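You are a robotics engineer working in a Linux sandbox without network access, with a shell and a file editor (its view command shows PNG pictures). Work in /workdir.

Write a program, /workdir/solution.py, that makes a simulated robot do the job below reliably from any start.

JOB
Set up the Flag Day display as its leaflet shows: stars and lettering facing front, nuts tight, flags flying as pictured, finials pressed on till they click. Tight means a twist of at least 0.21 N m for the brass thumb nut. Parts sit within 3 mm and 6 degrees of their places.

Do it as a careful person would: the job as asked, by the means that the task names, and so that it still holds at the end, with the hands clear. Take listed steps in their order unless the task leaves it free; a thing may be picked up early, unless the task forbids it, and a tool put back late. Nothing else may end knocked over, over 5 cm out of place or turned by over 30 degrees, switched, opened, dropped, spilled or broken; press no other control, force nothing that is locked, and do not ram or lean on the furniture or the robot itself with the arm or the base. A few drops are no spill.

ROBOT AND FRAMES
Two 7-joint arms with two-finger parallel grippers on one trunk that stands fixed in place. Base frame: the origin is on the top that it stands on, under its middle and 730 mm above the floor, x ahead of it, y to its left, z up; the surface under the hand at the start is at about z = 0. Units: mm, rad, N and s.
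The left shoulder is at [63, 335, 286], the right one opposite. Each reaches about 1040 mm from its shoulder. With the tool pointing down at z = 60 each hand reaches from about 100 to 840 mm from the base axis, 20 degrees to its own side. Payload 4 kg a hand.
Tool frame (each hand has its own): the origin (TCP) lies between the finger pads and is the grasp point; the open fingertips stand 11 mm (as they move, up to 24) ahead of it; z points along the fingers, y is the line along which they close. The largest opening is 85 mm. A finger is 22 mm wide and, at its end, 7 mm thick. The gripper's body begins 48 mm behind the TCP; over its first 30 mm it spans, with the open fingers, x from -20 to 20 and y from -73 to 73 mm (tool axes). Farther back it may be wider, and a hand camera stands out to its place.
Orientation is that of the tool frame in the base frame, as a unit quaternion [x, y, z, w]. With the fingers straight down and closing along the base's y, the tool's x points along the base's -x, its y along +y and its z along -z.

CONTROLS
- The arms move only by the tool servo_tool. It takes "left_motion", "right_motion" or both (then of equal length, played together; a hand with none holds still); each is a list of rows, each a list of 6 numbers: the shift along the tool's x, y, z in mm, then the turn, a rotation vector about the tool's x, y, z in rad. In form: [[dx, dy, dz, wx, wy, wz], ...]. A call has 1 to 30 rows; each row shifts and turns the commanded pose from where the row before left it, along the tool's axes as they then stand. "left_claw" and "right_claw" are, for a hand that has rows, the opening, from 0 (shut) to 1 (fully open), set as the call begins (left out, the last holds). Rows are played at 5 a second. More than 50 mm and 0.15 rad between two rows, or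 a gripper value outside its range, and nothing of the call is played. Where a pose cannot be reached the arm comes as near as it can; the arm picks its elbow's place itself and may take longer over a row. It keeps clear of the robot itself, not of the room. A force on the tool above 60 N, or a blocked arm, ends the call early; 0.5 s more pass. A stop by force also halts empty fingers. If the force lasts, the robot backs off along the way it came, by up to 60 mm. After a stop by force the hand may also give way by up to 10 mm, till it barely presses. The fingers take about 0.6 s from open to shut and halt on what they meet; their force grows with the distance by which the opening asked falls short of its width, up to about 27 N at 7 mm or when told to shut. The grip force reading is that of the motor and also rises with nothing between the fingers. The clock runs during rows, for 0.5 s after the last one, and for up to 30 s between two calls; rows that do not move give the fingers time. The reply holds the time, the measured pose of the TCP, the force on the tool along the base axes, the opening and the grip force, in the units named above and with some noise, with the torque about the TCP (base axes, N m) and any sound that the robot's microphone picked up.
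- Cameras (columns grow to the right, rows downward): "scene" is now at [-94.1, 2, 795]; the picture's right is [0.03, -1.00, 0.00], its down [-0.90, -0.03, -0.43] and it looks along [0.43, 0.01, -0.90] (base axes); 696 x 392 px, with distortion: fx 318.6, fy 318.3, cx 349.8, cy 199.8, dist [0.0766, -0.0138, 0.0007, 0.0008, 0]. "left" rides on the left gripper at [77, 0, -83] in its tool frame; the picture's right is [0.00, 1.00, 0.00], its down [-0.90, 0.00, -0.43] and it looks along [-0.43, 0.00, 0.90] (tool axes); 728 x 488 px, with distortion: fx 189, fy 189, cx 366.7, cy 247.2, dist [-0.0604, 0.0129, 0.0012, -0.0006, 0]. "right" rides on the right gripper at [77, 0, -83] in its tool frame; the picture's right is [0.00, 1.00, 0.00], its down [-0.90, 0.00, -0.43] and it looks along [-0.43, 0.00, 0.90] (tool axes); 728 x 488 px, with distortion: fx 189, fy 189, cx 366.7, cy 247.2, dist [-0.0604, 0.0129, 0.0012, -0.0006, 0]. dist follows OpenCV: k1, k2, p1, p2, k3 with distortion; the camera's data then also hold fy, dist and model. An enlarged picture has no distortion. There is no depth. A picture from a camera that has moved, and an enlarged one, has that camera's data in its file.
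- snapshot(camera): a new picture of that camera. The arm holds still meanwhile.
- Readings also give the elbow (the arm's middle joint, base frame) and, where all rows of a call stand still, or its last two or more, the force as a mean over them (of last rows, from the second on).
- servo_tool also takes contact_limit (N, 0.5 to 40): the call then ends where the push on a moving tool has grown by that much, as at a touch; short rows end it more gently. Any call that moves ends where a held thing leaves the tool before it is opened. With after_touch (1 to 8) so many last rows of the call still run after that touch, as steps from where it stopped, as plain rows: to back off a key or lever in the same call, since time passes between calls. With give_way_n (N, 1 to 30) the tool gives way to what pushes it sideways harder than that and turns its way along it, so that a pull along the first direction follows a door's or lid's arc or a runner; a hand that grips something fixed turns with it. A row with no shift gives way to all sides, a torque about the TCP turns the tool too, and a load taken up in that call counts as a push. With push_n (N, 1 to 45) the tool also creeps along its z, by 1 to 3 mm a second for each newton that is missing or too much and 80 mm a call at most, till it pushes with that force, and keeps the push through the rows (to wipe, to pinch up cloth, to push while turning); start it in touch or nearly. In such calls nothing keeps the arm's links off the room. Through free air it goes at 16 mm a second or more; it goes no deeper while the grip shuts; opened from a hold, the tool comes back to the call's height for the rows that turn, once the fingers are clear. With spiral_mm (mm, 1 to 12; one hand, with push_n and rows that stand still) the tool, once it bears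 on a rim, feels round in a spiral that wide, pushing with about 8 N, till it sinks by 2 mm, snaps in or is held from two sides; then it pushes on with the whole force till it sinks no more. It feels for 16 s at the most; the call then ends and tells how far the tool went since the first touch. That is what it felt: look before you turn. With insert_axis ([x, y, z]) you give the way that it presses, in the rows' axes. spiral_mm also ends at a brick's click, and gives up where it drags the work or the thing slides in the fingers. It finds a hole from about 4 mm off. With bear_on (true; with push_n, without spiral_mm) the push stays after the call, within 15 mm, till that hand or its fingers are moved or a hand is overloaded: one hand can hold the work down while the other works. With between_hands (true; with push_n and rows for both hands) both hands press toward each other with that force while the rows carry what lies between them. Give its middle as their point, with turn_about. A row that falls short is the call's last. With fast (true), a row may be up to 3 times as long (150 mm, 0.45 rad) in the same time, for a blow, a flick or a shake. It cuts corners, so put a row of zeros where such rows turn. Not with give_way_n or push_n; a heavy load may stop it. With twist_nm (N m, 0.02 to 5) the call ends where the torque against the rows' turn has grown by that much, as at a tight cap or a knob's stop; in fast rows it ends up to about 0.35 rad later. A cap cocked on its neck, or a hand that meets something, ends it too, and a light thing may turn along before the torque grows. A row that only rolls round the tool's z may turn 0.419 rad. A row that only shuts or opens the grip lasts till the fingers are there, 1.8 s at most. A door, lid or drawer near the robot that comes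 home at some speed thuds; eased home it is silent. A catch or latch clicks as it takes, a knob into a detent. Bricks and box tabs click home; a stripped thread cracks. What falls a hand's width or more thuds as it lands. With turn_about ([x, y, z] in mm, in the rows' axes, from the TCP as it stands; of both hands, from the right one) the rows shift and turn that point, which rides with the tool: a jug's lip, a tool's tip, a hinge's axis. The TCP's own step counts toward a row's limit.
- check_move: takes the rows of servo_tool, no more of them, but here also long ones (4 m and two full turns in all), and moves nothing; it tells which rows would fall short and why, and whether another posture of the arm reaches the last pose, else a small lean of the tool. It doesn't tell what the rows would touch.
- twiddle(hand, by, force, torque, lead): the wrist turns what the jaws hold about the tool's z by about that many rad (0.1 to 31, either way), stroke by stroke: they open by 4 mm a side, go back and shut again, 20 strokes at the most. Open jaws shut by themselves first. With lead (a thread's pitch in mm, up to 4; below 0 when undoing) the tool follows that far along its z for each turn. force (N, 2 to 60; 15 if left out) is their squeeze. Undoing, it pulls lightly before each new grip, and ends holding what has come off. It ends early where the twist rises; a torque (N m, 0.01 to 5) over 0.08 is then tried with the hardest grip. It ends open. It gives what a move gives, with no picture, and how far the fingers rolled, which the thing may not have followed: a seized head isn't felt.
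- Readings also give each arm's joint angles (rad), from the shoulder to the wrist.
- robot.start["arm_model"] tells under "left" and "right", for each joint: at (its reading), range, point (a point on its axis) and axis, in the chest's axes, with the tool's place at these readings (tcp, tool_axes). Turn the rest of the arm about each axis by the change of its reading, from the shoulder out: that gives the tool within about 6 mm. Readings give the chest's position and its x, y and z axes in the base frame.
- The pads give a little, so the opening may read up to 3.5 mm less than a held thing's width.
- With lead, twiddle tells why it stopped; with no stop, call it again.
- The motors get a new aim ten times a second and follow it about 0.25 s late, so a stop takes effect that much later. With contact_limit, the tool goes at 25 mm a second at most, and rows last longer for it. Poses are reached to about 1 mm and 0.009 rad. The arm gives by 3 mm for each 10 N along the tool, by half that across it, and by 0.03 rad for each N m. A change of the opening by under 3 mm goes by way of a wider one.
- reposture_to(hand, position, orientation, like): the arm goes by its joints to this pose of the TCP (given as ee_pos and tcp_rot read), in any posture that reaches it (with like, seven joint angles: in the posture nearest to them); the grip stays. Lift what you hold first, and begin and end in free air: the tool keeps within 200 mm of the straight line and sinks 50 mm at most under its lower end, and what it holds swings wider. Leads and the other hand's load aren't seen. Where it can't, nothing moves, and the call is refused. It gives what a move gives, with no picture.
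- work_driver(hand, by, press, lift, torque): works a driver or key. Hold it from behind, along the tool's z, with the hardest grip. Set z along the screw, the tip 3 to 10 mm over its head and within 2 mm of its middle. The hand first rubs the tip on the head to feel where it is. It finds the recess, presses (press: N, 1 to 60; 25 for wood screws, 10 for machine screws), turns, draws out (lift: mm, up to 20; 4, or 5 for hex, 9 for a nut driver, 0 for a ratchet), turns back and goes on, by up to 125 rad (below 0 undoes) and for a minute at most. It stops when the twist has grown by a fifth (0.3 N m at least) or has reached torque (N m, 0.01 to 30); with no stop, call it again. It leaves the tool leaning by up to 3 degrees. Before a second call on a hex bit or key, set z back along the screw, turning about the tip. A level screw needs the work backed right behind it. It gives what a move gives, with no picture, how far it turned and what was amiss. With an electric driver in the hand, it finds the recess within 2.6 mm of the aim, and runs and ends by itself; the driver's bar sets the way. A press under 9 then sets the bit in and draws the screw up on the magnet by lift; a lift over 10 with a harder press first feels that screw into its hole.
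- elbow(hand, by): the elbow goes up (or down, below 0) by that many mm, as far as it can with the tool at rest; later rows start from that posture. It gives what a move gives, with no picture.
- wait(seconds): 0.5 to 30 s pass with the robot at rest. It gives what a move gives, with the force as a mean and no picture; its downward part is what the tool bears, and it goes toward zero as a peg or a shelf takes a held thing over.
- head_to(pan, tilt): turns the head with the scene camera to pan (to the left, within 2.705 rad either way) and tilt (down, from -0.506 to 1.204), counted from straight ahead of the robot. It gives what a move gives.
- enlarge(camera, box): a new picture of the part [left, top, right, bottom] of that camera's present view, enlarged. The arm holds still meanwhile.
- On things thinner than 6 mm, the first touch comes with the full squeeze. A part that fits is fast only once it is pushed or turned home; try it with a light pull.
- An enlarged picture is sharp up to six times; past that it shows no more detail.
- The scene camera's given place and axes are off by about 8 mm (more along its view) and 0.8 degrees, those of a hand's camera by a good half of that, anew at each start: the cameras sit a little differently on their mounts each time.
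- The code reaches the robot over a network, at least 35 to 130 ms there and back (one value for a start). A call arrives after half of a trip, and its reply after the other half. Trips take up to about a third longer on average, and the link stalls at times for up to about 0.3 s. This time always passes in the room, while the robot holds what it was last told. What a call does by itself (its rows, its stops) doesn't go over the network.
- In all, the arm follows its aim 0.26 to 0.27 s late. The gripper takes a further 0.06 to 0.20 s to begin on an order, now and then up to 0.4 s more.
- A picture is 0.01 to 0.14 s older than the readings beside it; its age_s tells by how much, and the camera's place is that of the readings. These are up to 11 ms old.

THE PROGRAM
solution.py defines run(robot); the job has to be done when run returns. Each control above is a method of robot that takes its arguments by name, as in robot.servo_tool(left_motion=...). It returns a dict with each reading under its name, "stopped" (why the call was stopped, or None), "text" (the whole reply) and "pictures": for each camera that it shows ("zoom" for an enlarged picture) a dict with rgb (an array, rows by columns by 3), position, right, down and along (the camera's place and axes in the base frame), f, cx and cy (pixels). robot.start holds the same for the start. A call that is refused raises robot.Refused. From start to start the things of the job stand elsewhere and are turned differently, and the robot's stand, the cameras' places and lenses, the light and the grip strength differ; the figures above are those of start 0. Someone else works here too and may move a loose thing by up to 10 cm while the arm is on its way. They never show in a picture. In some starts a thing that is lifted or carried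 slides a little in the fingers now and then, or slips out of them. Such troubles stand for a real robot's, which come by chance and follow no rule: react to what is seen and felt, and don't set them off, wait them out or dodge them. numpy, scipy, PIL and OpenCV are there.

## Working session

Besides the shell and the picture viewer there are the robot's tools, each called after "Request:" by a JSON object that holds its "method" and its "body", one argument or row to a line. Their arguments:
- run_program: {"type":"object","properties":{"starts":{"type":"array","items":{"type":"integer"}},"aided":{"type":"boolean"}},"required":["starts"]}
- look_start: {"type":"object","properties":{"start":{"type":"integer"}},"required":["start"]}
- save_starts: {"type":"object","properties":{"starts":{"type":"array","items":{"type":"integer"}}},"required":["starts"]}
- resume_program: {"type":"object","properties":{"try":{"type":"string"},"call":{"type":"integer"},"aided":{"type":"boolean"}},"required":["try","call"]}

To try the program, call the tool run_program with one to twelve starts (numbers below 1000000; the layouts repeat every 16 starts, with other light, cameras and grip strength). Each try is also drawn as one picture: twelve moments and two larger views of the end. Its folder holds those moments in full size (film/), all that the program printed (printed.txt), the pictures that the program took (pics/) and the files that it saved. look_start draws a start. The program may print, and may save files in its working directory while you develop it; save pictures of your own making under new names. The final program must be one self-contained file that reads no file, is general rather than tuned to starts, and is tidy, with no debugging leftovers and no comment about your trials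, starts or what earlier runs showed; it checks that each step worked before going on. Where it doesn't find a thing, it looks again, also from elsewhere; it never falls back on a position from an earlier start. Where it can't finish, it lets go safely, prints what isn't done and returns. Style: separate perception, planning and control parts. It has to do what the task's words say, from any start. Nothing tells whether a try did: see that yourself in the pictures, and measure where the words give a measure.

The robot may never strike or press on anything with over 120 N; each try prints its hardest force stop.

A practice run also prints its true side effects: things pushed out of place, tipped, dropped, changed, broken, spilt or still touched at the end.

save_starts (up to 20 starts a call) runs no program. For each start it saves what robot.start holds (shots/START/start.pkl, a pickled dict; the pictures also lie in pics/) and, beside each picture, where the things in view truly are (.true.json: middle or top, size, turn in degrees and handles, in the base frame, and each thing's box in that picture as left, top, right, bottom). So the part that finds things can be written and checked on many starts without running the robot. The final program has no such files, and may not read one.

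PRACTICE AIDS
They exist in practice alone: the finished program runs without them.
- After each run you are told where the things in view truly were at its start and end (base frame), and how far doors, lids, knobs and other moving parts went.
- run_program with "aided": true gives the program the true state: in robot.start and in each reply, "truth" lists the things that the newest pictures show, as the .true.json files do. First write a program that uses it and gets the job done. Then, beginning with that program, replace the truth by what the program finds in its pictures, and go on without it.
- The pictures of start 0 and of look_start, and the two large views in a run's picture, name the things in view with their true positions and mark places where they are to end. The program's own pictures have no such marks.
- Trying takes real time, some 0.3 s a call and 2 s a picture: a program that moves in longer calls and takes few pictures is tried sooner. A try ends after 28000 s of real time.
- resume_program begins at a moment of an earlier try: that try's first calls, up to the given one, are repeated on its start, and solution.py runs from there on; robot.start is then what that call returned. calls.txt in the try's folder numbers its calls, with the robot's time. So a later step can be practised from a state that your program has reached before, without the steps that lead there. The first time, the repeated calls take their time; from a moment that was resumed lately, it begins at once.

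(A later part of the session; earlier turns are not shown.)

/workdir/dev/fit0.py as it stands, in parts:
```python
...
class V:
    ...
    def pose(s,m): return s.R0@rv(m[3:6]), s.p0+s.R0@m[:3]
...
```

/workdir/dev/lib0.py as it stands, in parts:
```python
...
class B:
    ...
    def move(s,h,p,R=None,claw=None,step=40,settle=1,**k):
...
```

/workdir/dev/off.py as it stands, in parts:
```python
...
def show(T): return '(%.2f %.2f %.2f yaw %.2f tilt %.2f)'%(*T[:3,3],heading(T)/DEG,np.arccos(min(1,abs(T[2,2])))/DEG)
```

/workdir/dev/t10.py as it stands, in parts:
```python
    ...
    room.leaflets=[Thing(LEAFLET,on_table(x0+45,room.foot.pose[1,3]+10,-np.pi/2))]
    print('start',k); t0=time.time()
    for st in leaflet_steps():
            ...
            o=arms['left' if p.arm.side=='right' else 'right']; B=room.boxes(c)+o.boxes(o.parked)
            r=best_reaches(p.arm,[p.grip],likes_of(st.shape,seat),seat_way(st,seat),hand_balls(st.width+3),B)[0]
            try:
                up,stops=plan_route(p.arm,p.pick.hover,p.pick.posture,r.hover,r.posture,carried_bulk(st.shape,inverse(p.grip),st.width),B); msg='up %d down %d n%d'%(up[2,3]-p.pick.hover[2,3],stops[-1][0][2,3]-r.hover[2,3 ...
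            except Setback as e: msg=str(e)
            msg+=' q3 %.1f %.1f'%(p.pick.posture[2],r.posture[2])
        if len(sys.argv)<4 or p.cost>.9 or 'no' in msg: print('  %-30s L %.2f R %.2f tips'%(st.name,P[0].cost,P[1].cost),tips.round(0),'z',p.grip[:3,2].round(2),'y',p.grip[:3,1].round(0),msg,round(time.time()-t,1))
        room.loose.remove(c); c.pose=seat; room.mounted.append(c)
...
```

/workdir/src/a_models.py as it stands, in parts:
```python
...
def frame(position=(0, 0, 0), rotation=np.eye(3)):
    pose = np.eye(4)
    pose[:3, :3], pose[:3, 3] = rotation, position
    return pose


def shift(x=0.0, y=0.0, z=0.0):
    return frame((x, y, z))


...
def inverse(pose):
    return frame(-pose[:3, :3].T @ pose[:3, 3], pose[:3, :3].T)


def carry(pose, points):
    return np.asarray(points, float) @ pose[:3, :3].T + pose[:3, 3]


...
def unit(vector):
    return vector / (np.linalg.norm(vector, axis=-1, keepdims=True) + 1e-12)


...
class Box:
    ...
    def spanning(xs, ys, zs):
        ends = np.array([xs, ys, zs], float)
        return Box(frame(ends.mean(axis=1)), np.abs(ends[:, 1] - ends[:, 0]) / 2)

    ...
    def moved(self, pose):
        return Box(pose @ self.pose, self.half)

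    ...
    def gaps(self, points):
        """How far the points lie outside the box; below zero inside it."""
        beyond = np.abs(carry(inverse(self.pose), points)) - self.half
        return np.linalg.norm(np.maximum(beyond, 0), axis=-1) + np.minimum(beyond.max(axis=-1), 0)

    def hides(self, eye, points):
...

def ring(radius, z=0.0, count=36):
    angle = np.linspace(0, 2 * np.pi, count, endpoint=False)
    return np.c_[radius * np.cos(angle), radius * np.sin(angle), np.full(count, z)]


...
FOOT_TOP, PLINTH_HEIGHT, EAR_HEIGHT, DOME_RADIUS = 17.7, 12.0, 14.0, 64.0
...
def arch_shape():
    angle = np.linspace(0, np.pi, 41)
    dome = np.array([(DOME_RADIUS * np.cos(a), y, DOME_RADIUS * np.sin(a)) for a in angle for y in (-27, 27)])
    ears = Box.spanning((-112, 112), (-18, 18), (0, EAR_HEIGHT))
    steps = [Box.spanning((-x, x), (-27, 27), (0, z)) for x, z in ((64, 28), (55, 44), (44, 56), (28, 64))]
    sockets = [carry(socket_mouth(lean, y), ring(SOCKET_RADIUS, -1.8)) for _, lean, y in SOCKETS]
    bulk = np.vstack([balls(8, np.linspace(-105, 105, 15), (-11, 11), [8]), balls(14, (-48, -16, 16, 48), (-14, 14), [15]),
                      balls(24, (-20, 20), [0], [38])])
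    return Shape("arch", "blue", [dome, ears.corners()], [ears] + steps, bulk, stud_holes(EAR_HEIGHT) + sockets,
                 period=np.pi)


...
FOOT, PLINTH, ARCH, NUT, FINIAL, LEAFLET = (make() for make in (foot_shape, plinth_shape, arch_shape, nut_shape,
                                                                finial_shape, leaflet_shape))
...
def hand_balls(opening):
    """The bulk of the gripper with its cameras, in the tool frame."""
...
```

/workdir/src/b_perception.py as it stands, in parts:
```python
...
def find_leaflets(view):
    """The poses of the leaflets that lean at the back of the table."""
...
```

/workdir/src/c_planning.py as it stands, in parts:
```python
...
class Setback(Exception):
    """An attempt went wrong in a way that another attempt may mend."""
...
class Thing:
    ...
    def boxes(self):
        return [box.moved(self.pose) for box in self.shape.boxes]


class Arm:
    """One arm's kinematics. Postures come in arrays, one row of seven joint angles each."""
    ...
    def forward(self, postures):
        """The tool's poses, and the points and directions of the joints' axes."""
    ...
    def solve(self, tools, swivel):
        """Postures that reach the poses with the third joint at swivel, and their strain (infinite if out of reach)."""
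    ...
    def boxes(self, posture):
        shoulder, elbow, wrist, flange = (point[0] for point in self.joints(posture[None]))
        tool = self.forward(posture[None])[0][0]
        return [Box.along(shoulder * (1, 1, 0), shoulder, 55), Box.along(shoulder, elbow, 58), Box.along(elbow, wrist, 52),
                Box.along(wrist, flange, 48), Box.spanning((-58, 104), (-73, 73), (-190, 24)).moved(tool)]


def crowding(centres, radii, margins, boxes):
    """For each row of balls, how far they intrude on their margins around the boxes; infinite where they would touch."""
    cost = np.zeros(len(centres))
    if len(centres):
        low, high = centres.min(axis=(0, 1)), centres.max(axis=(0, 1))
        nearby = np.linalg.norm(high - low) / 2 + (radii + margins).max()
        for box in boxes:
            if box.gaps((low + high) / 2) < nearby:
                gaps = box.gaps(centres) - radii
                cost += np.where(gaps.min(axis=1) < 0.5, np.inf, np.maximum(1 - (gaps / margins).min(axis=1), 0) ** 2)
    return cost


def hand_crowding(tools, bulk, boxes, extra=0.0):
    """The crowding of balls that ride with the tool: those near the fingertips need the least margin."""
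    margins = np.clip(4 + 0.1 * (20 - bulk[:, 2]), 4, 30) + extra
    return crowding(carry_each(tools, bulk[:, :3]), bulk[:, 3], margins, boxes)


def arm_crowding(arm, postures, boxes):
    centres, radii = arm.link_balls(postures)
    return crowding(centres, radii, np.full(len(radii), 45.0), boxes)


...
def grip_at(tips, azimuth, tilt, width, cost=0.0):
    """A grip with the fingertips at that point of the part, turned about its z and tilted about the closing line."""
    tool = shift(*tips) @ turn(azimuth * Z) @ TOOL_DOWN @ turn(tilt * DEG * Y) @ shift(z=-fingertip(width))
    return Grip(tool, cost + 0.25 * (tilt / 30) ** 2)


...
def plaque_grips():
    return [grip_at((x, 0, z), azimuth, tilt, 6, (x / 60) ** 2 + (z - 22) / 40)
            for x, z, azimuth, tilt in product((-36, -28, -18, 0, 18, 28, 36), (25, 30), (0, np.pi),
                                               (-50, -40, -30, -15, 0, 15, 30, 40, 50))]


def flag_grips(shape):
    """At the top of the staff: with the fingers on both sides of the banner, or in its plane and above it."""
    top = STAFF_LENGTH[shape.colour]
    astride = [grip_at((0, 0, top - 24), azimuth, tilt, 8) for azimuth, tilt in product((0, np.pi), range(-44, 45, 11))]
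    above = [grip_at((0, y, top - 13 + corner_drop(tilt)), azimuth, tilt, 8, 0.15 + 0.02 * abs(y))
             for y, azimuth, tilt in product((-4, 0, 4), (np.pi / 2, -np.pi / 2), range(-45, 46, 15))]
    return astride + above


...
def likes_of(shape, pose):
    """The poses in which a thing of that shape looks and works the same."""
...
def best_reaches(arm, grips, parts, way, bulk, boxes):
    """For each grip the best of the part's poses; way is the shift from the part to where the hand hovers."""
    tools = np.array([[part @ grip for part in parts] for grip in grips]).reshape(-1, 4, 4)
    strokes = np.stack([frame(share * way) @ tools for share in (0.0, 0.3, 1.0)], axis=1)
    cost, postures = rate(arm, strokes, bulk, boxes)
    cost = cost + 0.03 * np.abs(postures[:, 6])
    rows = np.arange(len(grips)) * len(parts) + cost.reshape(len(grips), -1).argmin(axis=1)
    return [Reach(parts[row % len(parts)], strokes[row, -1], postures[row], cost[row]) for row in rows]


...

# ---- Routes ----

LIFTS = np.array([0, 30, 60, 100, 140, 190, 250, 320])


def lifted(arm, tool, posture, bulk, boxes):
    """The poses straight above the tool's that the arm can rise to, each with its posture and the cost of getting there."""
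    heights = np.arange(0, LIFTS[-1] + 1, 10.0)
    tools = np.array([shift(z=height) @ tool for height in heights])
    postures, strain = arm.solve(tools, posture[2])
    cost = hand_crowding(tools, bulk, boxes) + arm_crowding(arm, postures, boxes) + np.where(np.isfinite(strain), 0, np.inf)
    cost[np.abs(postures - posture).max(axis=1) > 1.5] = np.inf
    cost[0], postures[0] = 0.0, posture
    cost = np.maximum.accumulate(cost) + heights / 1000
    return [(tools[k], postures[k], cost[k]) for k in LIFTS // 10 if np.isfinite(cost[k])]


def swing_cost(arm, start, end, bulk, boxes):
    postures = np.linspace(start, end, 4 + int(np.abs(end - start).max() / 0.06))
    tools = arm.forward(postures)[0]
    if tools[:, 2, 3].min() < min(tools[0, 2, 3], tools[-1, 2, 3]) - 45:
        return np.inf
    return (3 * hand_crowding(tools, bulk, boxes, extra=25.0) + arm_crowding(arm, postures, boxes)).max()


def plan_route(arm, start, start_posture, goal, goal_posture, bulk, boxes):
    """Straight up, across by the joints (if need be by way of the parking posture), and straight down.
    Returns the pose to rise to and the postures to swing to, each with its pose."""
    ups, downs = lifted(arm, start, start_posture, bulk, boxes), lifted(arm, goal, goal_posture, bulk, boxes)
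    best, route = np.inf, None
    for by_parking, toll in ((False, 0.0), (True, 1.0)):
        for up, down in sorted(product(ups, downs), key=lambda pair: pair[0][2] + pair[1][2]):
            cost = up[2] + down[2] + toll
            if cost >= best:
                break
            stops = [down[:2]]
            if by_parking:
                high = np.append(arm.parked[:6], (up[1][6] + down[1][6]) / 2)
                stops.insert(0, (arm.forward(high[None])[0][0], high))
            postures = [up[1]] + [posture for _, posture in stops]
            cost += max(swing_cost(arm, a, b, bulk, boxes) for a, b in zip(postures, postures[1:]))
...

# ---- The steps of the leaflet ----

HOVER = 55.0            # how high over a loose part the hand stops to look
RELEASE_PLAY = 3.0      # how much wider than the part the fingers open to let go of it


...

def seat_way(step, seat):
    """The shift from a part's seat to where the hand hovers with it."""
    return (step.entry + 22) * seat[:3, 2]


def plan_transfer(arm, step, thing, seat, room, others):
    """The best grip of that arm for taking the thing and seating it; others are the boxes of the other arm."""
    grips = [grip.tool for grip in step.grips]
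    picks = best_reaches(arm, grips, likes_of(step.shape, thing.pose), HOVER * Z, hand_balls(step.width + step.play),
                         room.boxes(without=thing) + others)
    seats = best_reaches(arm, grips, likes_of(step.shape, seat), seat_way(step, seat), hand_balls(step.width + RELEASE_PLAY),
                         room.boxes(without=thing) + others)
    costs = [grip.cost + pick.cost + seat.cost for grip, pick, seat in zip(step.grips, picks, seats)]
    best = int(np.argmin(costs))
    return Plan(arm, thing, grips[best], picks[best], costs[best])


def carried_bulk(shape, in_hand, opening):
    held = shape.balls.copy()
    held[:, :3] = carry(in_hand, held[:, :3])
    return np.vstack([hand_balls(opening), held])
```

```bash
cd /workdir; python3 - <<'E'
p='src/a_models.py'; s=open(p).read()
s=s.replace('''def ring(radius''','''class Drum(Box):
    """The cylinder about y that fits into the box."""

    def gaps(self, points):
        local = carry(inverse(self.pose), points)
        beyond = np.stack([np.hypot(local[..., 0], local[..., 2]), np.abs(local[..., 1])], axis=-1) - self.half[:2]
        return signed_length(beyond)


def signed_length(beyond):
    return np.linalg.norm(np.maximum(beyond, 0), axis=-1) + np.minimum(beyond.max(axis=-1), 0)


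def ring(radius''',1)
s=s.replace('''        beyond = np.abs(carry(inverse(self.pose), points)) - self.half
        return np.linalg.norm(np.maximum(beyond, 0), axis=-1) + np.minimum(beyond.max(axis=-1), 0)
''','''        return signed_length(np.abs(carry(inverse(self.pose), points)) - self.half)
''')
s=s.replace("        return Box(pose @ self.pose, self.half)","        return type(self)(pose @ self.pose, self.half)")
s=s.replace('''    steps = [Box.spanning((-x, x), (-27, 27), (0, z)) for x, z in ((64, 28), (55, 44), (44, 56), (28, 64))]
''','''    drum = Drum(np.eye(4), np.array([DOME_RADIUS, 27, DOME_RADIUS]))
''').replace("[ears] + steps","[ears, drum]")
open(p,'w').write(s)
p='src/c_planning.py'; s=open(p).read()
s=s.replace('''    astride = [grip_at((0, 0, top - 24), azimuth, tilt, 8) for azimuth, tilt in product((0, np.pi), range(-44, 45, 11))]
''','''    astride = [grip_at((0, 0, top - depth), azimuth, tilt, 8, 0.02 * (24 - depth))
               for depth, azimuth, tilt in product((24, 17, 11), (0, np.pi), range(-44, 45, 11))]
''')
s=s.replace('''product((-36, -28, -18, 0, 18, 28, 36), (25, 30), (0, np.pi),
                                               (-50, -40, -30, -15, 0, 15, 30, 40, 50))]''','''product((-38, -30, 30, 38), (26, 30, 34), (0, np.pi), range(-40, 41, 10))]''')
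open(p,'w').write(s)
p='dev/t10.py'; s=open(p).read()
s=s.replace("    print('start',k);","    L=[l for l in find_leaflets(sv) if abs(l[1,3]-room.foot.pose[1,3])<200]\n    if L: room.leaflets=[Thing(LEAFLET,L[0])]\n    print('start',k,[show(l) for l in L],x0);")
s=s.replace("except Setback as e: msg=str(e)","""except Setback as e:
                msg=str(e); bk=carried_bulk(st.shape,inverse(p.grip),st.width)
                U,D=lifted(p.arm,p.pick.hover,p.pick.posture,bk,B),lifted(p.arm,r.hover,r.posture,bk,B); print('     ',len(U),len(D),U[-1][1],D[-1][1],U[-1][0][:3,3],D[-1][0][:3,3])""")
open(p,'w').write(s)
E
cd dev; (python3 t10.py 0 1 2 3 4 5 6 7 > /tmp/o1 &  python3 t10.py 8 9 10 11 12 13 14 15 > /tmp/o2; wait); cat /tmp/o1 /tmp/o2 | grep -v '^  t' | cut -c1-170 | sed 's/   */  /g'
```

```text
start 0 ['(540.00 32.00 0.00 yaw -93.00 tilt 0.00)'] 490.0
  plaque  L 1.08 R 1.04 tips [-38.  0.  34.] z [ 0.5  0.  -0.87] y [0. 1. 0.] up 60 down 100 n1 q3 0.0 0.0 0.5
  7 3 [ 0.04 -0.12  0.  1.41  0.  1.85 -1.19] [0.93 0.68 0.  0.91 0.17 1.9  0.4 ] [ 310.95 -319.2  480.35] [379.31  20.61 322.75]
  left blue flag  L 0.45 R 0.12 tips [  0.  0. 141.] z [-0.  0. -1.] y [-0. -1.  0.] no clear route for the right arm q3 0.0 0.0 0.7
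  right red flag  L inf R inf tips [  0.  0. 126.] z [ 0.69  0.  -0.72] y [0. 1. 0.]  0.3
  5 2 [ 0.1  -0.01  0.  1.81  0.16  1.84  0.32] [1.45 1.09 0.6  0.71 0.24 1.92 2.17] [ 219.07 -360.25  367.59] [369.06 103.07 238.52]
  left red flag  L inf R 0.83 tips [  0.  0. 142.] z [ 0.  -0.5  -0.87] y [1. 0. 0.] no clear route for the right arm q3 0.0 0.6 0.7
start 1 ['(560.00 56.00 0.00 yaw -87.00 tilt 0.00)'] 515.0
  plaque  L 1.20 R 1.04 tips [-38.  0.  34.] z [ 0.5  0.  -0.87] y [0. 1. 0.] up 30 down 100 n1 q3 0.0 0.0 0.6
  right red flag  L inf R inf tips [  0.  0. 126.] z [ 0.69  0.  -0.72] y [0. 1. 0.]  0.3
  5 4 [ 0.19  0.17  0.  1.61 -0.03  1.89 -0.05] [1.38 0.92 0.  0.77 0.75 1.97 2.14] [ 276.95 -278.22  367.59] [343.8  127.86 308.52]
  left red flag  L inf R 1.01 tips [  0.  -4. 142.] z [ 0.  -0.5  -0.87] y [1. 0. 0.] no clear route for the right arm q3 0.0 0.0 0.9
  finial of the right red flag  L 2.54 R 1.19 tips [-3.  0. 14.] z [ 0.5  0.  -0.87] y [0. 1. 0.] up 60 down 30 n1 q3 0.0 0.0 3.1
start 2 ['(510.00 8.00 0.00 yaw -87.00 tilt 0.00)'] 485.0
  plaque  L 1.10 R 1.04 tips [-38.  0.  34.] z [ 0.5  0.  -0.87] y [0. 1. 0.] up 0 down 140 n1 q3 0.0 0.0 0.5
  7 4 [ 0.12 -0.08  0.  1.38  0.  1.84 -1.68] [1.02 0.61 0.  0.9  0.23 1.94 0.6 ] [ 326.35 -296.01  480.35] [355.06  27.66 362.75]
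  left blue flag  L 0.40 R 0.11 tips [  0.  0. 141.] z [-0.  0. -1.] y [-0. -1.  0.] no clear route for the right arm q3 0.0 0.0 0.9
  right red flag  L inf R inf tips [  0.  0. 126.] z [ 0.69  0.  -0.72] y [0. 1. 0.]  0.3
  6 2 [ 0.13 -0.17  0.  1.69 -0.03  1.88 -0.12] [1.49 1.03 0.6  0.78 0.14 1.92 2.3 ] [ 220.66 -297.9  417.85] [329.66 105.14 238.71]
  left red flag  L inf R 1.10 tips [  0.  0. 139.] z [ 0.  -0.26 -0.97] y [1. 0. 0.] no clear route for the right arm q3 0.0 0.6 0.7
  finial of the right red flag  L inf R 1.11 tips [-3.  0. 14.] z [ 0.5  0.  -0.87] y [0. 1. 0.] up 100 down 100 n1 q3 0.0 0.0 3.0
start 3 ['(455.00 136.00 0.00 yaw -90.00 tilt 0.00)'] 389.0
  plaque  L 1.45 R 1.10 tips [-38.  0.  34.] z [ 0.5  0.  -0.87] y [0. 1. 0.] up 60 down 100 n1 q3 0.0 0.0 0.5
  right red flag  L inf R inf tips [  0.  0. 126.] z [ 0.69  0.  -0.72] y [0. 1. 0.]  0.3
  finial of the left red flag  L 1.69 R 1.39 tips [ 3.  0. 14.] z [-0.5  0.  -0.87] y [0. 1. 0.] up 140 down 30 n2 q3 -0.6 0.0 2.6
start 4 ['(540.00 -56.00 0.00 yaw -90.00 tilt 0.00)'] 491.0
  plaque  L 1.06 R 1.05 tips [38.  0. 34.] z [-0.5  0.  -0.87] y [-0. -1.  0.] up 30 down 190 n1 q3 0.0 0.0 0.6
  right red flag  L inf R inf tips [  0.  0. 126.] z [ 0.69  0.  -0.72] y [0. 1. 0.]  0.3
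  left red flag  L inf R inf tips [  0.  0. 126.] z [ 0.69  0.  -0.72] y [0. 1. 0.]  0.3
start 5 ['(550.00 -8.00 0.00 yaw -87.00 tilt 0.00)'] 482.0
  plaque  L 1.15 R 1.04 tips [-38.  0.  34.] z [ 0.5  0.  -0.87] y [0. 1. 0.] up 60 down 100 n1 q3 0.0 0.0 0.5
  right red flag  L inf R inf tips [  0.  0. 126.] z [ 0.69  0.  -0.72] y [0. 1. 0.]  0.3
  5 2 [ 0.1  0.15  0.  1.63 -0.07  1.88 -0.14] [1.45 1.11 0.6  0.67 0.24 1.93 2.2 ] [ 274.46 -285.45  367.59] [369.04 114.7  238.52]
  left red flag  L inf R 0.97 tips [  0.  0. 142.] z [ 0.  -0.5  -0.87] y [1. 0. 0.] no clear route for the right arm q3 0.0 0.6 0.6
  1 4 [ 0.06  0.65  0.  1.96 -0.33  1.01 -0.34] [ 0.4  0.51  0.  1.03 -0.39  1.96 -0.87] [ 339.14 -228.59  83.59] [394.66 -68.37 394.29]
  finial of the white flag  L 0.49 R 0.39 tips [-3.  0.  8.] z [ 0.5  0.  -0.87] y [0. 1. 0.] no clear route for the right arm q3 0.0 0.0 2.0
  finial of the right red flag  L 1.57 R 1.34 tips [-3.  0. 14.] z [ 0.5  0.  -0.87] y [0. 1. 0.] up 60 down 60 n1 q3 0.0 -0.6 2.7
start 6 ['(455.00 -80.00 0.00 yaw -93.00 tilt 0.00)'] 410.0
  plaque  L 1.03 R 1.18 tips [38.  0. 34.] z [-0.5  0.  -0.87] y [-0. -1.  0.] up 30 down 100 n1 q3 0.0 0.0 0.6
  right red flag  L inf R 1.35 tips [  0.  -4. 139.] z [ 0.  -0.26 -0.97] y [1. 0. 0.] up 0 down 190 n1 q3 0.0 0.0 0.4
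  left red flag  L inf R inf tips [  0.  0. 126.] z [ 0.69  0.  -0.72] y [0. 1. 0.]  0.3
  finial of the left red flag  L inf R 3.53 tips [-3.  0. 15.] z [ 0.71  0.  -0.71] y [0. 1. 0.] up 100 down 60 n1 q3 0.0 -0.6 2.5
start 7 ['(555.00 -296.00 0.00 yaw -87.00 tilt 0.00)'] 480.0
  1 8 [ 1.09  0.56  0.  1.89 -0.22  0.83 -0.73] [-0.37 -0.02  0.  1.49 -0.21  1.72 -1.4 ] [190.07  33.86  96.56] [ 354.1  -375.18  437.56]
  arch  L 1.32 R 0.17 tips [ 0.  0. 22.] z [-0.21  0.  -0.98] y [-0. -1.  0.] no clear route for the right arm q3 0.0 0.0 0.4
  plaque  L 1.08 R 1.07 tips [-38.  0.  34.] z [ 0.5  0.  -0.87] y [0. 1. 0.] up 0 down 140 n1 q3 0.0 0.0 0.6
  2 8 [ 1.22  0.9  0.  1.22 -0.56  0.71 -2.  ] [ 0.69  0.26 -0.6  1.21  0.37  0.97  1.55] [ 201.95 -373.88  113.59] [ 356.37 -208.19  520.64]
  finial of the left red flag  L 0.46 R 0.62 tips [0. 0. 8.] z [ 0.5  0.  -0.87] y [0. 1. 0.] no clear route for the left arm q3 0.0 -0.6 3.2
start 8 ['(540.00 -88.00 0.00 yaw -93.00 tilt 0.00)'] 489.0
  plaque  L 1.27 R 1.04 tips [-38.  0.  34.] z [ 0.5  0.  -0.87] y [0. 1. 0.] up 60 down 100 n1 q3 0.0 0.0 0.5
  right red flag  L inf R inf tips [  0.  0. 126.] z [ 0.69  0.  -0.72] y [0. 1. 0.]  0.3
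  5 2 [ 0.29 -0.02  0.  1.82 -0.  1.87 -0.01] [1.38 1.01 0.  0.8  0.68 1.93 1.98] [ 194.66 -288.18  367.59] [332.86 128.97 238.52]
  left red flag  L inf R 1.05 tips [  0.  -4. 142.] z [ 0.  -0.5  -0.87] y [1. 0. 0.] no clear route for the right arm q3 0.0 0.0 0.6
  finial of the right red flag  L 2.65 R 1.32 tips [-3.  0. 14.] z [ 0.5  0.  -0.87] y [0. 1. 0.] up 140 down 60 n1 q3 0.0 -0.6 3.1
start 9 ['(525.00 -16.00 0.00 yaw -84.00 tilt 0.00)'] 473.0
  plaque  L 1.16 R 1.04 tips [-38.  0.  34.] z [ 0.5  0.  -0.87] y [0. 1. 0.] up 60 down 100 n1 q3 0.0 0.0 0.6
  right red flag  L inf R inf tips [  0.  0. 126.] z [ 0.69  0.  -0.72] y [0. 1. 0.]  0.3
  5 1 [ 0.06  0.03  0.  1.77 -0.07  1.86 -0.14] [1.36 1.08 0.  0.75 0.69 1.89 2.  ] [ 221.73 -297.94  367.59] [352.84 140.92 208.52]
  left red flag  L inf R 1.18 tips [  0.  0. 142.] z [ 0.  -0.5  -0.87] y [1. 0. 0.] no clear route for the right arm q3 0.0 0.0 0.5
start 10 ['(520.00 -128.00 0.00 yaw -87.00 tilt 0.00)'] 463.0
  plaque  L 1.25 R 1.04 tips [-38.  0.  34.] z [ 0.5  0.  -0.87] y [0. 1. 0.] up 60 down 99 n1 q3 0.0 0.0 0.5
  7 3 [ 0.11 -0.06  0.  1.36  0.  1.84 -1.64] [1.03 0.74 0.  0.78 0.21 1.94 0.55] [ 333.71 -300.02  480.35] [367.35  68.35 322.75]
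  left blue flag  L 0.39 R 0.10 tips [  0.  0. 141.] z [-0.  0. -1.] y [-0. -1.  0.] no clear route for the right arm q3 0.0 0.0 0.8
  right red flag  L inf R inf tips [  0.  0. 126.] z [ 0.69  0.  -0.72] y [0. 1. 0.]  0.3
  5 1 [ 0.09  0.06  0.  1.74 -0.03  1.87 -0.06] [1.39 1.07 0.  0.78 0.69 1.87 2.  ] [ 233.88 -304.6  367.59] [338.81 146.39 208.52]
  left red flag  L inf R 1.08 tips [  0.  0. 142.] z [ 0.  -0.5  -0.87] y [1. 0. 0.] no clear route for the right arm q3 0.0 0.0 0.5
start 11 ['(565.00 -128.00 0.00 yaw -84.00 tilt 0.00)'] 474.0
  plaque  L 1.07 R 1.05 tips [38.  0. 34.] z [-0.5  0.  -0.87] y [-0. -1.  0.] up 100 down 140 n1 q3 0.0 0.0 0.6
  right red flag  L inf R inf tips [  0.  0. 126.] z [ 0.69  0.  -0.72] y [0. 1. 0.]  0.3
start 12 ['(510.00 -16.00 0.00 yaw -93.00 tilt 0.00)'] 486.0
  plaque  L 1.23 R 1.04 tips [-38.  0.  34.] z [ 0.5  0.  -0.87] y [0. 1. 0.] up 60 down 100 n1 q3 0.0 0.0 0.5
  right red flag  L inf R inf tips [  0.  0. 126.] z [ 0.69  0.  -0.72] y [0. 1. 0.]  0.3
  5 3 [ 0.37  0.  0.  1.8  -0.19  1.83 -0.37] [1.39 0.97 0.  0.8  0.73 1.9  2.09] [ 190.18 -218.  367.59] [342.8  139.49 268.52]
  left red flag  L 1.22 R 1.17 tips [  0.  -4. 142.] z [ 0.  -0.5  -0.87] y [1. 0. 0.] no clear route for the right arm q3 0.0 0.0 0.8
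  finial of the right red flag  L 2.31 R 1.02 tips [ 3.  0. 14.] z [ 0.5  0.  -0.87] y [0. 1. 0.] up 250 down 59 n1 q3 0.0 0.6 2.6
start 13 ['(520.00 -304.00 0.00 yaw -84.00 tilt 0.00)'] 493.0
  plaque  L 1.61 R 1.58 tips [-38.  0.  34.] z [ 0.34  0.  -0.94] y [0. 1. 0.] up 30 down 100 n1 q3 0.0 0.0 0.4
  3 4 [ 1.24  0.81  0.  1.3  -0.51  0.66 -2.14] [ 0.64  0.81  0.  0.69 -0.67  1.88 -0.7 ] [ 198.76 -361.42  143.59] [ 384.19 -143.76  360.17]
  finial of the left blue flag  L 0.33 R 0.44 tips [0. 0. 8.] z [ 0.5  0.  -0.87] y [0. 1. 0.] no clear route for the left arm q3 0.0 0.0 2.9
start 14 ['(500.00 -56.00 0.00 yaw -93.00 tilt 0.00)'] 430.0
  plaque  L 1.43 R 1.03 tips [-38.  0.  34.] z [ 0.5  0.  -0.87] y [0. 1. 0.] up 0 down 140 n1 q3 0.0 0.0 0.5
  6 1 [-0.05 -0.18  0.  1.7  -0.08  1.88 -0.32] [1.56 1.04 0.6  0.87 0.07 1.9  2.17] [ 222.58 -312.39  417.85] [282.72 101.  208.71]
  left red flag  L inf R 1.43 tips [  0.  0. 139.] z [ 0.  -0.26 -0.97] y [1. 0. 0.] no clear route for the right arm q3 0.0 0.6 0.5
start 15 ['(490.00 112.00 0.00 yaw -84.00 tilt 0.00)'] 429.0
  plaque  L 1.03 R 1.03 tips [38.  0. 34.] z [-0.5  0.  -0.87] y [-0. -1.  0.] up 0 down 30 n2 q3 0.0 0.0 0.8
  7 3 [ 0.26 -0.06  0.  1.36  0.  1.84 -1.46] [1.12 0.63 0.  0.99 0.18 1.86 0.45] [ 326.74 -258.46  480.35] [306.71  61.52 322.75]
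  left blue flag  L 0.21 R 0.08 tips [  0.  0. 141.] z [-0.  0. -1.] y [-0. -1.  0.] no clear route for the right arm q3 0.0 0.0 0.9
  right red flag  L inf R inf tips [  0.  0. 126.] z [ 0.69  0.  -0.72] y [0. 1. 0.]  0.4
  left red flag  L inf R inf tips [  0.  0. 126.] z [ 0.69  0.  -0.72] y [0. 1. 0.]  0.4
```

```bash
cd /workdir; python3 - <<'E'
p='src/c_planning.py'; s=open(p).read()
a=s.index('# ---- Routes ----'); b=s.index('# ---- The steps of the leaflet')
s=s[:a]+'''# ---- Routes ----

def swing_costs(arm, starts, ends, bulk, boxes, samples=32):
    """The cost of going by the joints from each start posture to its end posture."""
    postures = np.linspace(starts, ends, samples, axis=1).reshape(-1, 7)
    tools = arm.forward(postures)[0]
    cost = 2 * hand_crowding(tools, bulk + (0, 0, 0, 5), boxes, extra=22.0) + arm_crowding(arm, postures, boxes)
    cost, places = cost.reshape(-1, samples), tools[:, :3, 3].reshape(-1, samples, 3)
    line = np.linspace(places[:, 0], places[:, -1], samples, axis=1)
    astray = (places[:, :, 2].min(axis=1) < line[:, :, 2].min(axis=1) - 40) | (np.linalg.norm(places - line, axis=2).max(axis=1) > 170)
    return np.where(astray, np.inf, cost.max(axis=1) + cost.mean(axis=1))


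def exits(arm, tool, posture, bulk, boxes):
    """Postures out in the open that straight moves from the tool's pose lead to, and the cost of each move."""
    slants = [unit(np.array([np.cos(a), np.sin(a), 0.5])) for a in np.arange(8) * 45 * DEG]
    ways, lengths = np.array([Z, -tool[:3, 2]] + slants), np.arange(0, 301, 10.0)
    tools = np.array([frame(length * way) @ tool for way in ways for length in lengths])
    postures, strain = arm.solve(tools, posture[2])
    cost = hand_crowding(tools, bulk, boxes) + arm_crowding(arm, postures, boxes)
    cost[~np.isfinite(strain) | (np.abs(postures - posture).max(axis=1) > 1.5)] = np.inf
    cost, postures = cost.reshape(len(ways), -1), postures.reshape(len(ways), -1, 7)
    cost[:, 0], postures[:, 0] = 0.0, posture
    cost = np.maximum.accumulate(cost, axis=1) + lengths / 1000
    stops = [0, 3, 6, 10, 14, 19, 24, 30]
    others, toll = postures[1:, stops[1:]].reshape(-1, 7), cost[1:, stops[1:]].ravel() + 0.15
    best = np.argsort(toll + swing_costs(arm, others, others, bulk, boxes, samples=1))[:3]
    postures, cost = np.vstack([postures[0, stops], others[best]]), np.append(cost[0, stops], toll[best])
    return postures[np.isfinite(cost)], cost[np.isfinite(cost)]


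def plan_route(arm, start, start_posture, goal, goal_posture, bulk, boxes):
    """Straight out, across by the joints (if that is better, by way of a further posture) and straight in.
    Returns the postures between these legs."""
    def table(starts, ends):
        pairs = np.array(list(product(starts, ends)))
        return swing_costs(arm, pairs[:, 0], pairs[:, 1], bulk, boxes).reshape(len(starts), len(ends))

    outs, out_cost = exits(arm, start, start_posture, bulk, boxes)
    ins, in_cost = exits(arm, goal, goal_posture, bulk, boxes)
    direct = out_cost[:, None] + table(outs, ins) + in_cost
    i, j = np.unravel_index(direct.argmin(), direct.shape)
    best, route = direct[i, j], [outs[i], ins[j]]
    if best > 0.9:
        random = np.random.default_rng(0)
        vias = outs[-1] + random.uniform(size=(400, 1)) * (ins[-1] - outs[-1]) + (0, -0.2, 0, 0, 0, 0, 0)
        vias = np.clip(vias + random.normal(size=vias.shape) * (0.25, 0.25, 0, 0.3, 0.2, 0.2, 0.8), Arm.LOWEST, Arm.HIGHEST)
        vias = vias[swing_costs(arm, vias, vias, bulk, boxes, samples=1) < 0.2][:30]
        if len(vias):
            first, second = out_cost[:, None] + table(outs, vias), in_cost[:, None] + table(ins, vias)
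            total = first.min(axis=0) + second.min(axis=0) + 0.3
            k = total.argmin()
            if total[k] < best:
                best, route = total[k], [outs[first[:, k].argmin()], vias[k], ins[second[:, k].argmin()]]
    if not np.isfinite(best):
        raise Setback(f"no clear route for the {arm.side} arm")
    return np.array(route)


'''+s[b:]
s=s.replace('''    """For each grip the best of the part's poses; way is the shift from the part to where the hand hovers."""
    tools = np.array([[part @ grip for part in parts] for grip in grips]).reshape(-1, 4, 4)
    strokes = np.stack([frame(share * way) @ tools for share in (0.0, 0.3, 1.0)], axis=1)
''','''    """For each grip the best of the part's poses; way(tool) is the shift from there to where the hand hovers."""
    tools = [part @ grip for grip in grips for part in parts]
    strokes = np.array([[frame(share * way(tool)) @ tool for share in (0.0, 0.3, 1.0)] for tool in tools])
''')
s=s.replace('''def seat_way(step, seat):
    """The shift from a part's seat to where the hand hovers with it."""
    return (step.entry + 22) * seat[:3, 2]
''','''def pick_reaches(arm, step, grips, pose, boxes):
    """Parts in a holder are approached from straight above, the others along the fingers."""
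    def way(tool):
        return HOVER * (Z if pose[2, 3] > 2 else -tool[:3, 2])

    return best_reaches(arm, grips, likes_of(step.shape, pose), way, hand_balls(step.width + step.play), boxes)


def seat_reaches(arm, step, grips, seat, boxes):
    way = (step.entry + 20) * seat[:3, 2]
    return best_reaches(arm, grips, likes_of(step.shape, seat), lambda tool: way, hand_balls(step.width), boxes)
''')
a=s.index('    picks = best_reaches(arm, grips, likes_of(step.shape, thing.pose)'); b=s.index('    costs = [grip.cost')
s=s[:a]+'''    boxes = room.boxes(without=thing) + others
    picks, seats = pick_reaches(arm, step, grips, thing.pose, boxes), seat_reaches(arm, step, grips, seat, boxes)
'''+s[b:]
s=s.replace("RELEASE_PLAY = 3.0      # how much wider than the part the fingers open to let go of it\n","")
s=s.replace('''        low, high = centres.min(axis=(0, 1)), centres.max(axis=(0, 1))
        nearby = np.linalg.norm(high - low) / 2 + (radii + margins).max()
        for box in boxes:
            if box.gaps((low + high) / 2) < nearby:
                gaps = box.gaps(centres) - radii
                cost += np.where(gaps.min(axis=1) < 0.5, np.inf, np.maximum(1 - (gaps / margins).min(axis=1), 0) ** 2)
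    return cost
''','''XX''')
a=s.index('    cost = np.zeros(len(centres))\n    if len(centres):'); b=s.index('def hand_crowding')
s=s[:a]+'''    cost, middles = np.zeros(len(centres)), centres.mean(axis=1)
    nearby = (np.linalg.norm(centres - middles[:, None], axis=2) + radii + margins).max(axis=1)
    for box in boxes:
        rows = np.flatnonzero((box.gaps(middles) < nearby) & np.isfinite(cost))
        gaps = box.gaps(centres[rows]) - radii
        cost[rows] += np.where(gaps.min(axis=1) < 0.3, np.inf, np.maximum(1 - (gaps / margins).min(axis=1), 0) ** 2)
    return cost


'''+s[b:]
open(p,'w').write(s)
p='dev/t10.py'; s=open(p).read()
a=s.index("            r=best_reaches"); b=s.index("            msg+=' q3")
s=s[:a]+'''            r=seat_reaches(p.arm,st,[p.grip],seat,B)[0]
            T0=shift(z=12 if c.pose[2,3]<2 else 35)@p.pick.part@p.grip; q0=p.arm.solve(T0[None],p.pick.posture[2])[0][0]
            try:
                R=plan_route(p.arm,T0,q0,r.hover,r.posture,carried_bulk(st.shape,inverse(p.grip),st.width),B); F=p.arm.forward(R)[0]; msg='out %s in %s n%d'%((F[0,:3,3]-T0[:3,3]).round(),(F[-1,:3,3]-r.hover[:3,3]).round(),len(R))
            except Setback as e: msg=str(e)
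'''+s[b:]
s=s.replace("p.cost>.9","(p.cost>1.0 and st.name!='plaque')").replace("print('start',k,[show(l) for l in L],x0)","print('start',k)")
open(p,'w').write(s)
E
cd dev; (python3 t10.py 0 1 2 3 4 5 6 7 > /tmp/o1 &  python3 t10.py 8 9 10 11 12 13 14 15 > /tmp/o2; wait); cat /tmp/o1 /tmp/o2 | cut -c1-200 | sed 's/   */ /g'
```

```text
start 0
 right red flag L inf R 1.70 tips [ 0. 0. 133.] z [ 0.19 -0. -0.98] y [-0. -1. 0.] out [-0. -0. 0.] in [-27. -0. 13.] n2 q3 -0.6 0.0 0.8
 t 17
start 1
 right red flag L 2.38 R 1.07 tips [ 0. 0. 126.] z [ 0.37 0. -0.93] y [0. 1. 0.] out [27. 0. 13.] in [-38. 38. 27.] n2 q3 0.0 0.6 0.9
 finial of the right red flag L 2.30 R 1.00 tips [-3. 0. 14.] z [ 0.5 0. -0.87] y [0. 1. 0.] out [ 0. 0. 100.] in [89. 89. 63.] n3 q3 0.0 0.0 3.6
 t 19
start 2
 right red flag L inf R 1.15 tips [ 0. 0. 126.] z [ 0.37 0. -0.93] y [0. 1. 0.] out [-0. 0. -0.] in [ -0. 0. 190.] n2 q3 0.0 0.0 0.9
 left red flag L 1.20 R 1.03 tips [ 0. 0. 139.] z [ 0. -0.26 -0.97] y [1. 0. 0.] out [-0. -0. -0.] in [ -0. -268. 134.] n2 q3 0.0 0.6 0.6
 t 19
start 3
 right red flag L 1.84 R 1.93 tips [ 0. 0. 139.] z [ 0.54 -0. -0.84] y [-0. -1. 0.] out [ -0. 0. 190.] in [-89. 89. 63.] n2 q3 0.0 0.0 0.8
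 finial of the left red flag L 1.15 R 1.23 tips [0. 0. 5.] z [-0.26 0. -0.97] y [0. 1. 0.] out [ -0. 0. 140.] in [-0. -0. 30.] n3 q3 -1.2 0.0 2.3
 t 20
start 4
 left red flag L inf R 1.34 tips [ 0. 0. 126.] z [ 0.37 0. -0.93] y [0. 1. 0.] out [-0. -0. 0.] in [27. -0. 13.] n3 q3 0.0 0.6 2.2
 t 18
start 5
 right red flag L inf R 1.18 tips [ 0. 0. 126.] z [ 0.37 -0. -0.93] y [-0. -1. 0.] out [-0. -0. 60.] in [ -0. 170. 85.] n2 q3 0.0 0.0 0.8
 finial of the right red flag L 1.56 R 1.15 tips [-3. 0. 14.] z [ 0.5 0. -0.87] y [0. 1. 0.] out [ -0. -0. 100.] in [-0. -0. 60.] n2 q3 0.0 -0.6 2.0
 t 18
start 6
 right red flag L 1.79 R 1.32 tips [ 0. -4. 139.] z [ 0. -0.26 -0.97] y [1. 0. 0.] out [-0. 0. -0.] in [-38. 38. 27.] n2 q3 0.0 0.0 3.2
 left red flag L 1.59 R 1.45 tips [ 0. 0. 126.] z [ 0.54 0. -0.84] y [0. 1. 0.] out [ 0. 0. 60.] in [-54. 0. 27.] n2 q3 0.0 0.6 0.7
 finial of the left red flag L inf R 1.37 tips [ 3. 0. 14.] z [-0.5 0. -0.87] y [0. 1. 0.] out [32. 38. 87.] in [ 0. -0. 30.] n3 q3 -0.6 0.0 2.4
 t 22
start 7
 t 21
start 8
 right red flag L 2.49 R 1.40 tips [ 0. 0. 126.] z [ 0.54 0. -0.84] y [0. 1. 0.] out [-0. -0. -0.] in [-19. -19. 13.] n2 q3 0.0 0.0 0.8
 left red flag L 1.81 R 1.00 tips [ 0. -4. 142.] z [ 0. -0.5 -0.87] y [1. 0. 0.] out [-0. -0. -0.] in [ -0. -268. 134.] n2 q3 0.0 0.0 2.1
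 finial of the right red flag L 2.23 R 1.13 tips [-3. 0. 14.] z [ 0.5 0. -0.87] y [0. 1. 0.] out [ 0. -0. 190.] in [-0. 0. 60.] n2 q3 0.0 -0.6 2.1
 t 17
start 9
 right red flag L 2.00 R 1.05 tips [ 0. 0. 126.] z [ 0.19 -0. -0.98] y [-0. -1. 0.] out [-0. 0. -0.] in [ -0. 0. 190.] n2 q3 0.0 0.0 0.8
 left red flag L 1.19 R 1.11 tips [ 0. 0. 142.] z [ 0. -0.5 -0.87] y [1. 0. 0.] out [-0. 0. 0.] in [ -0. -268. 134.] n2 q3 0.0 0.0 1.8
 t 18
start 10
 right red flag L 1.90 R 1.06 tips [ 0. 0. 126.] z [ 0.19 -0. -0.98] y [-0. -1. 0.] out [ 0. 0. -0.] in [ 0. 0. 190.] n2 q3 0.0 0.0 0.8
 left red flag L 1.32 R 1.03 tips [ 0. 0. 142.] z [ 0. -0.5 -0.87] y [1. 0. 0.] out [-0. 0. 0.] in [ 0. -268. 134.] n2 q3 0.0 0.0 0.7
 t 16
start 11
 right red flag L 1.61 R 1.57 tips [ 0. 0. 133.] z [ 0.19 -0. -0.98] y [-0. -1. 0.] out [ 0. -0. 0.] in [ 38. -38. 27.] n2 q3 -0.6 0.0 0.5
 t 18
start 12
 right red flag L 2.02 R 1.10 tips [ 0. 0. 126.] z [ 0.37 0. -0.93] y [0. 1. 0.] out [-0. -0. 30.] in [-38. 38. 27.] n2 q3 0.0 0.0 0.8
 t 16
start 13
 t 20
start 14
 left red flag L 1.24 R 1.24 tips [ 0. 0. 126.] z [ 0.37 -0. -0.93] y [-0. -1. 0.] out [ -0. 0. 100.] in [ 0. 0. 140.] n2 q3 0.0 0.0 0.7
 t 16
start 15
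 right red flag L 2.15 R 1.32 tips [ 0. 0. 126.] z [ 0.37 0. -0.93] y [0. 1. 0.] out [ 0. -0. 0.] in [ 0. -0. 190.] n2 q3 0.0 0.0 0.7
 left red flag L 1.32 R 1.75 tips [ 0. 0. 126.] z [ 0.54 -0. -0.84] y [-0. -1. 0.] out [27. -0. 13.] in [ -0. 0. 300.] n2 q3 -0.6 0.0 1.0
 finial of the right red flag L 1.52 R 1.04 tips [ 3. 0. 14.] z [ 0.5 0. -0.87] y [0. 1. 0.] out [ -0. 0. 240.] in [ -0. -0. 100.] n2 q3 0.0 0.0 2.0
 t 17
```

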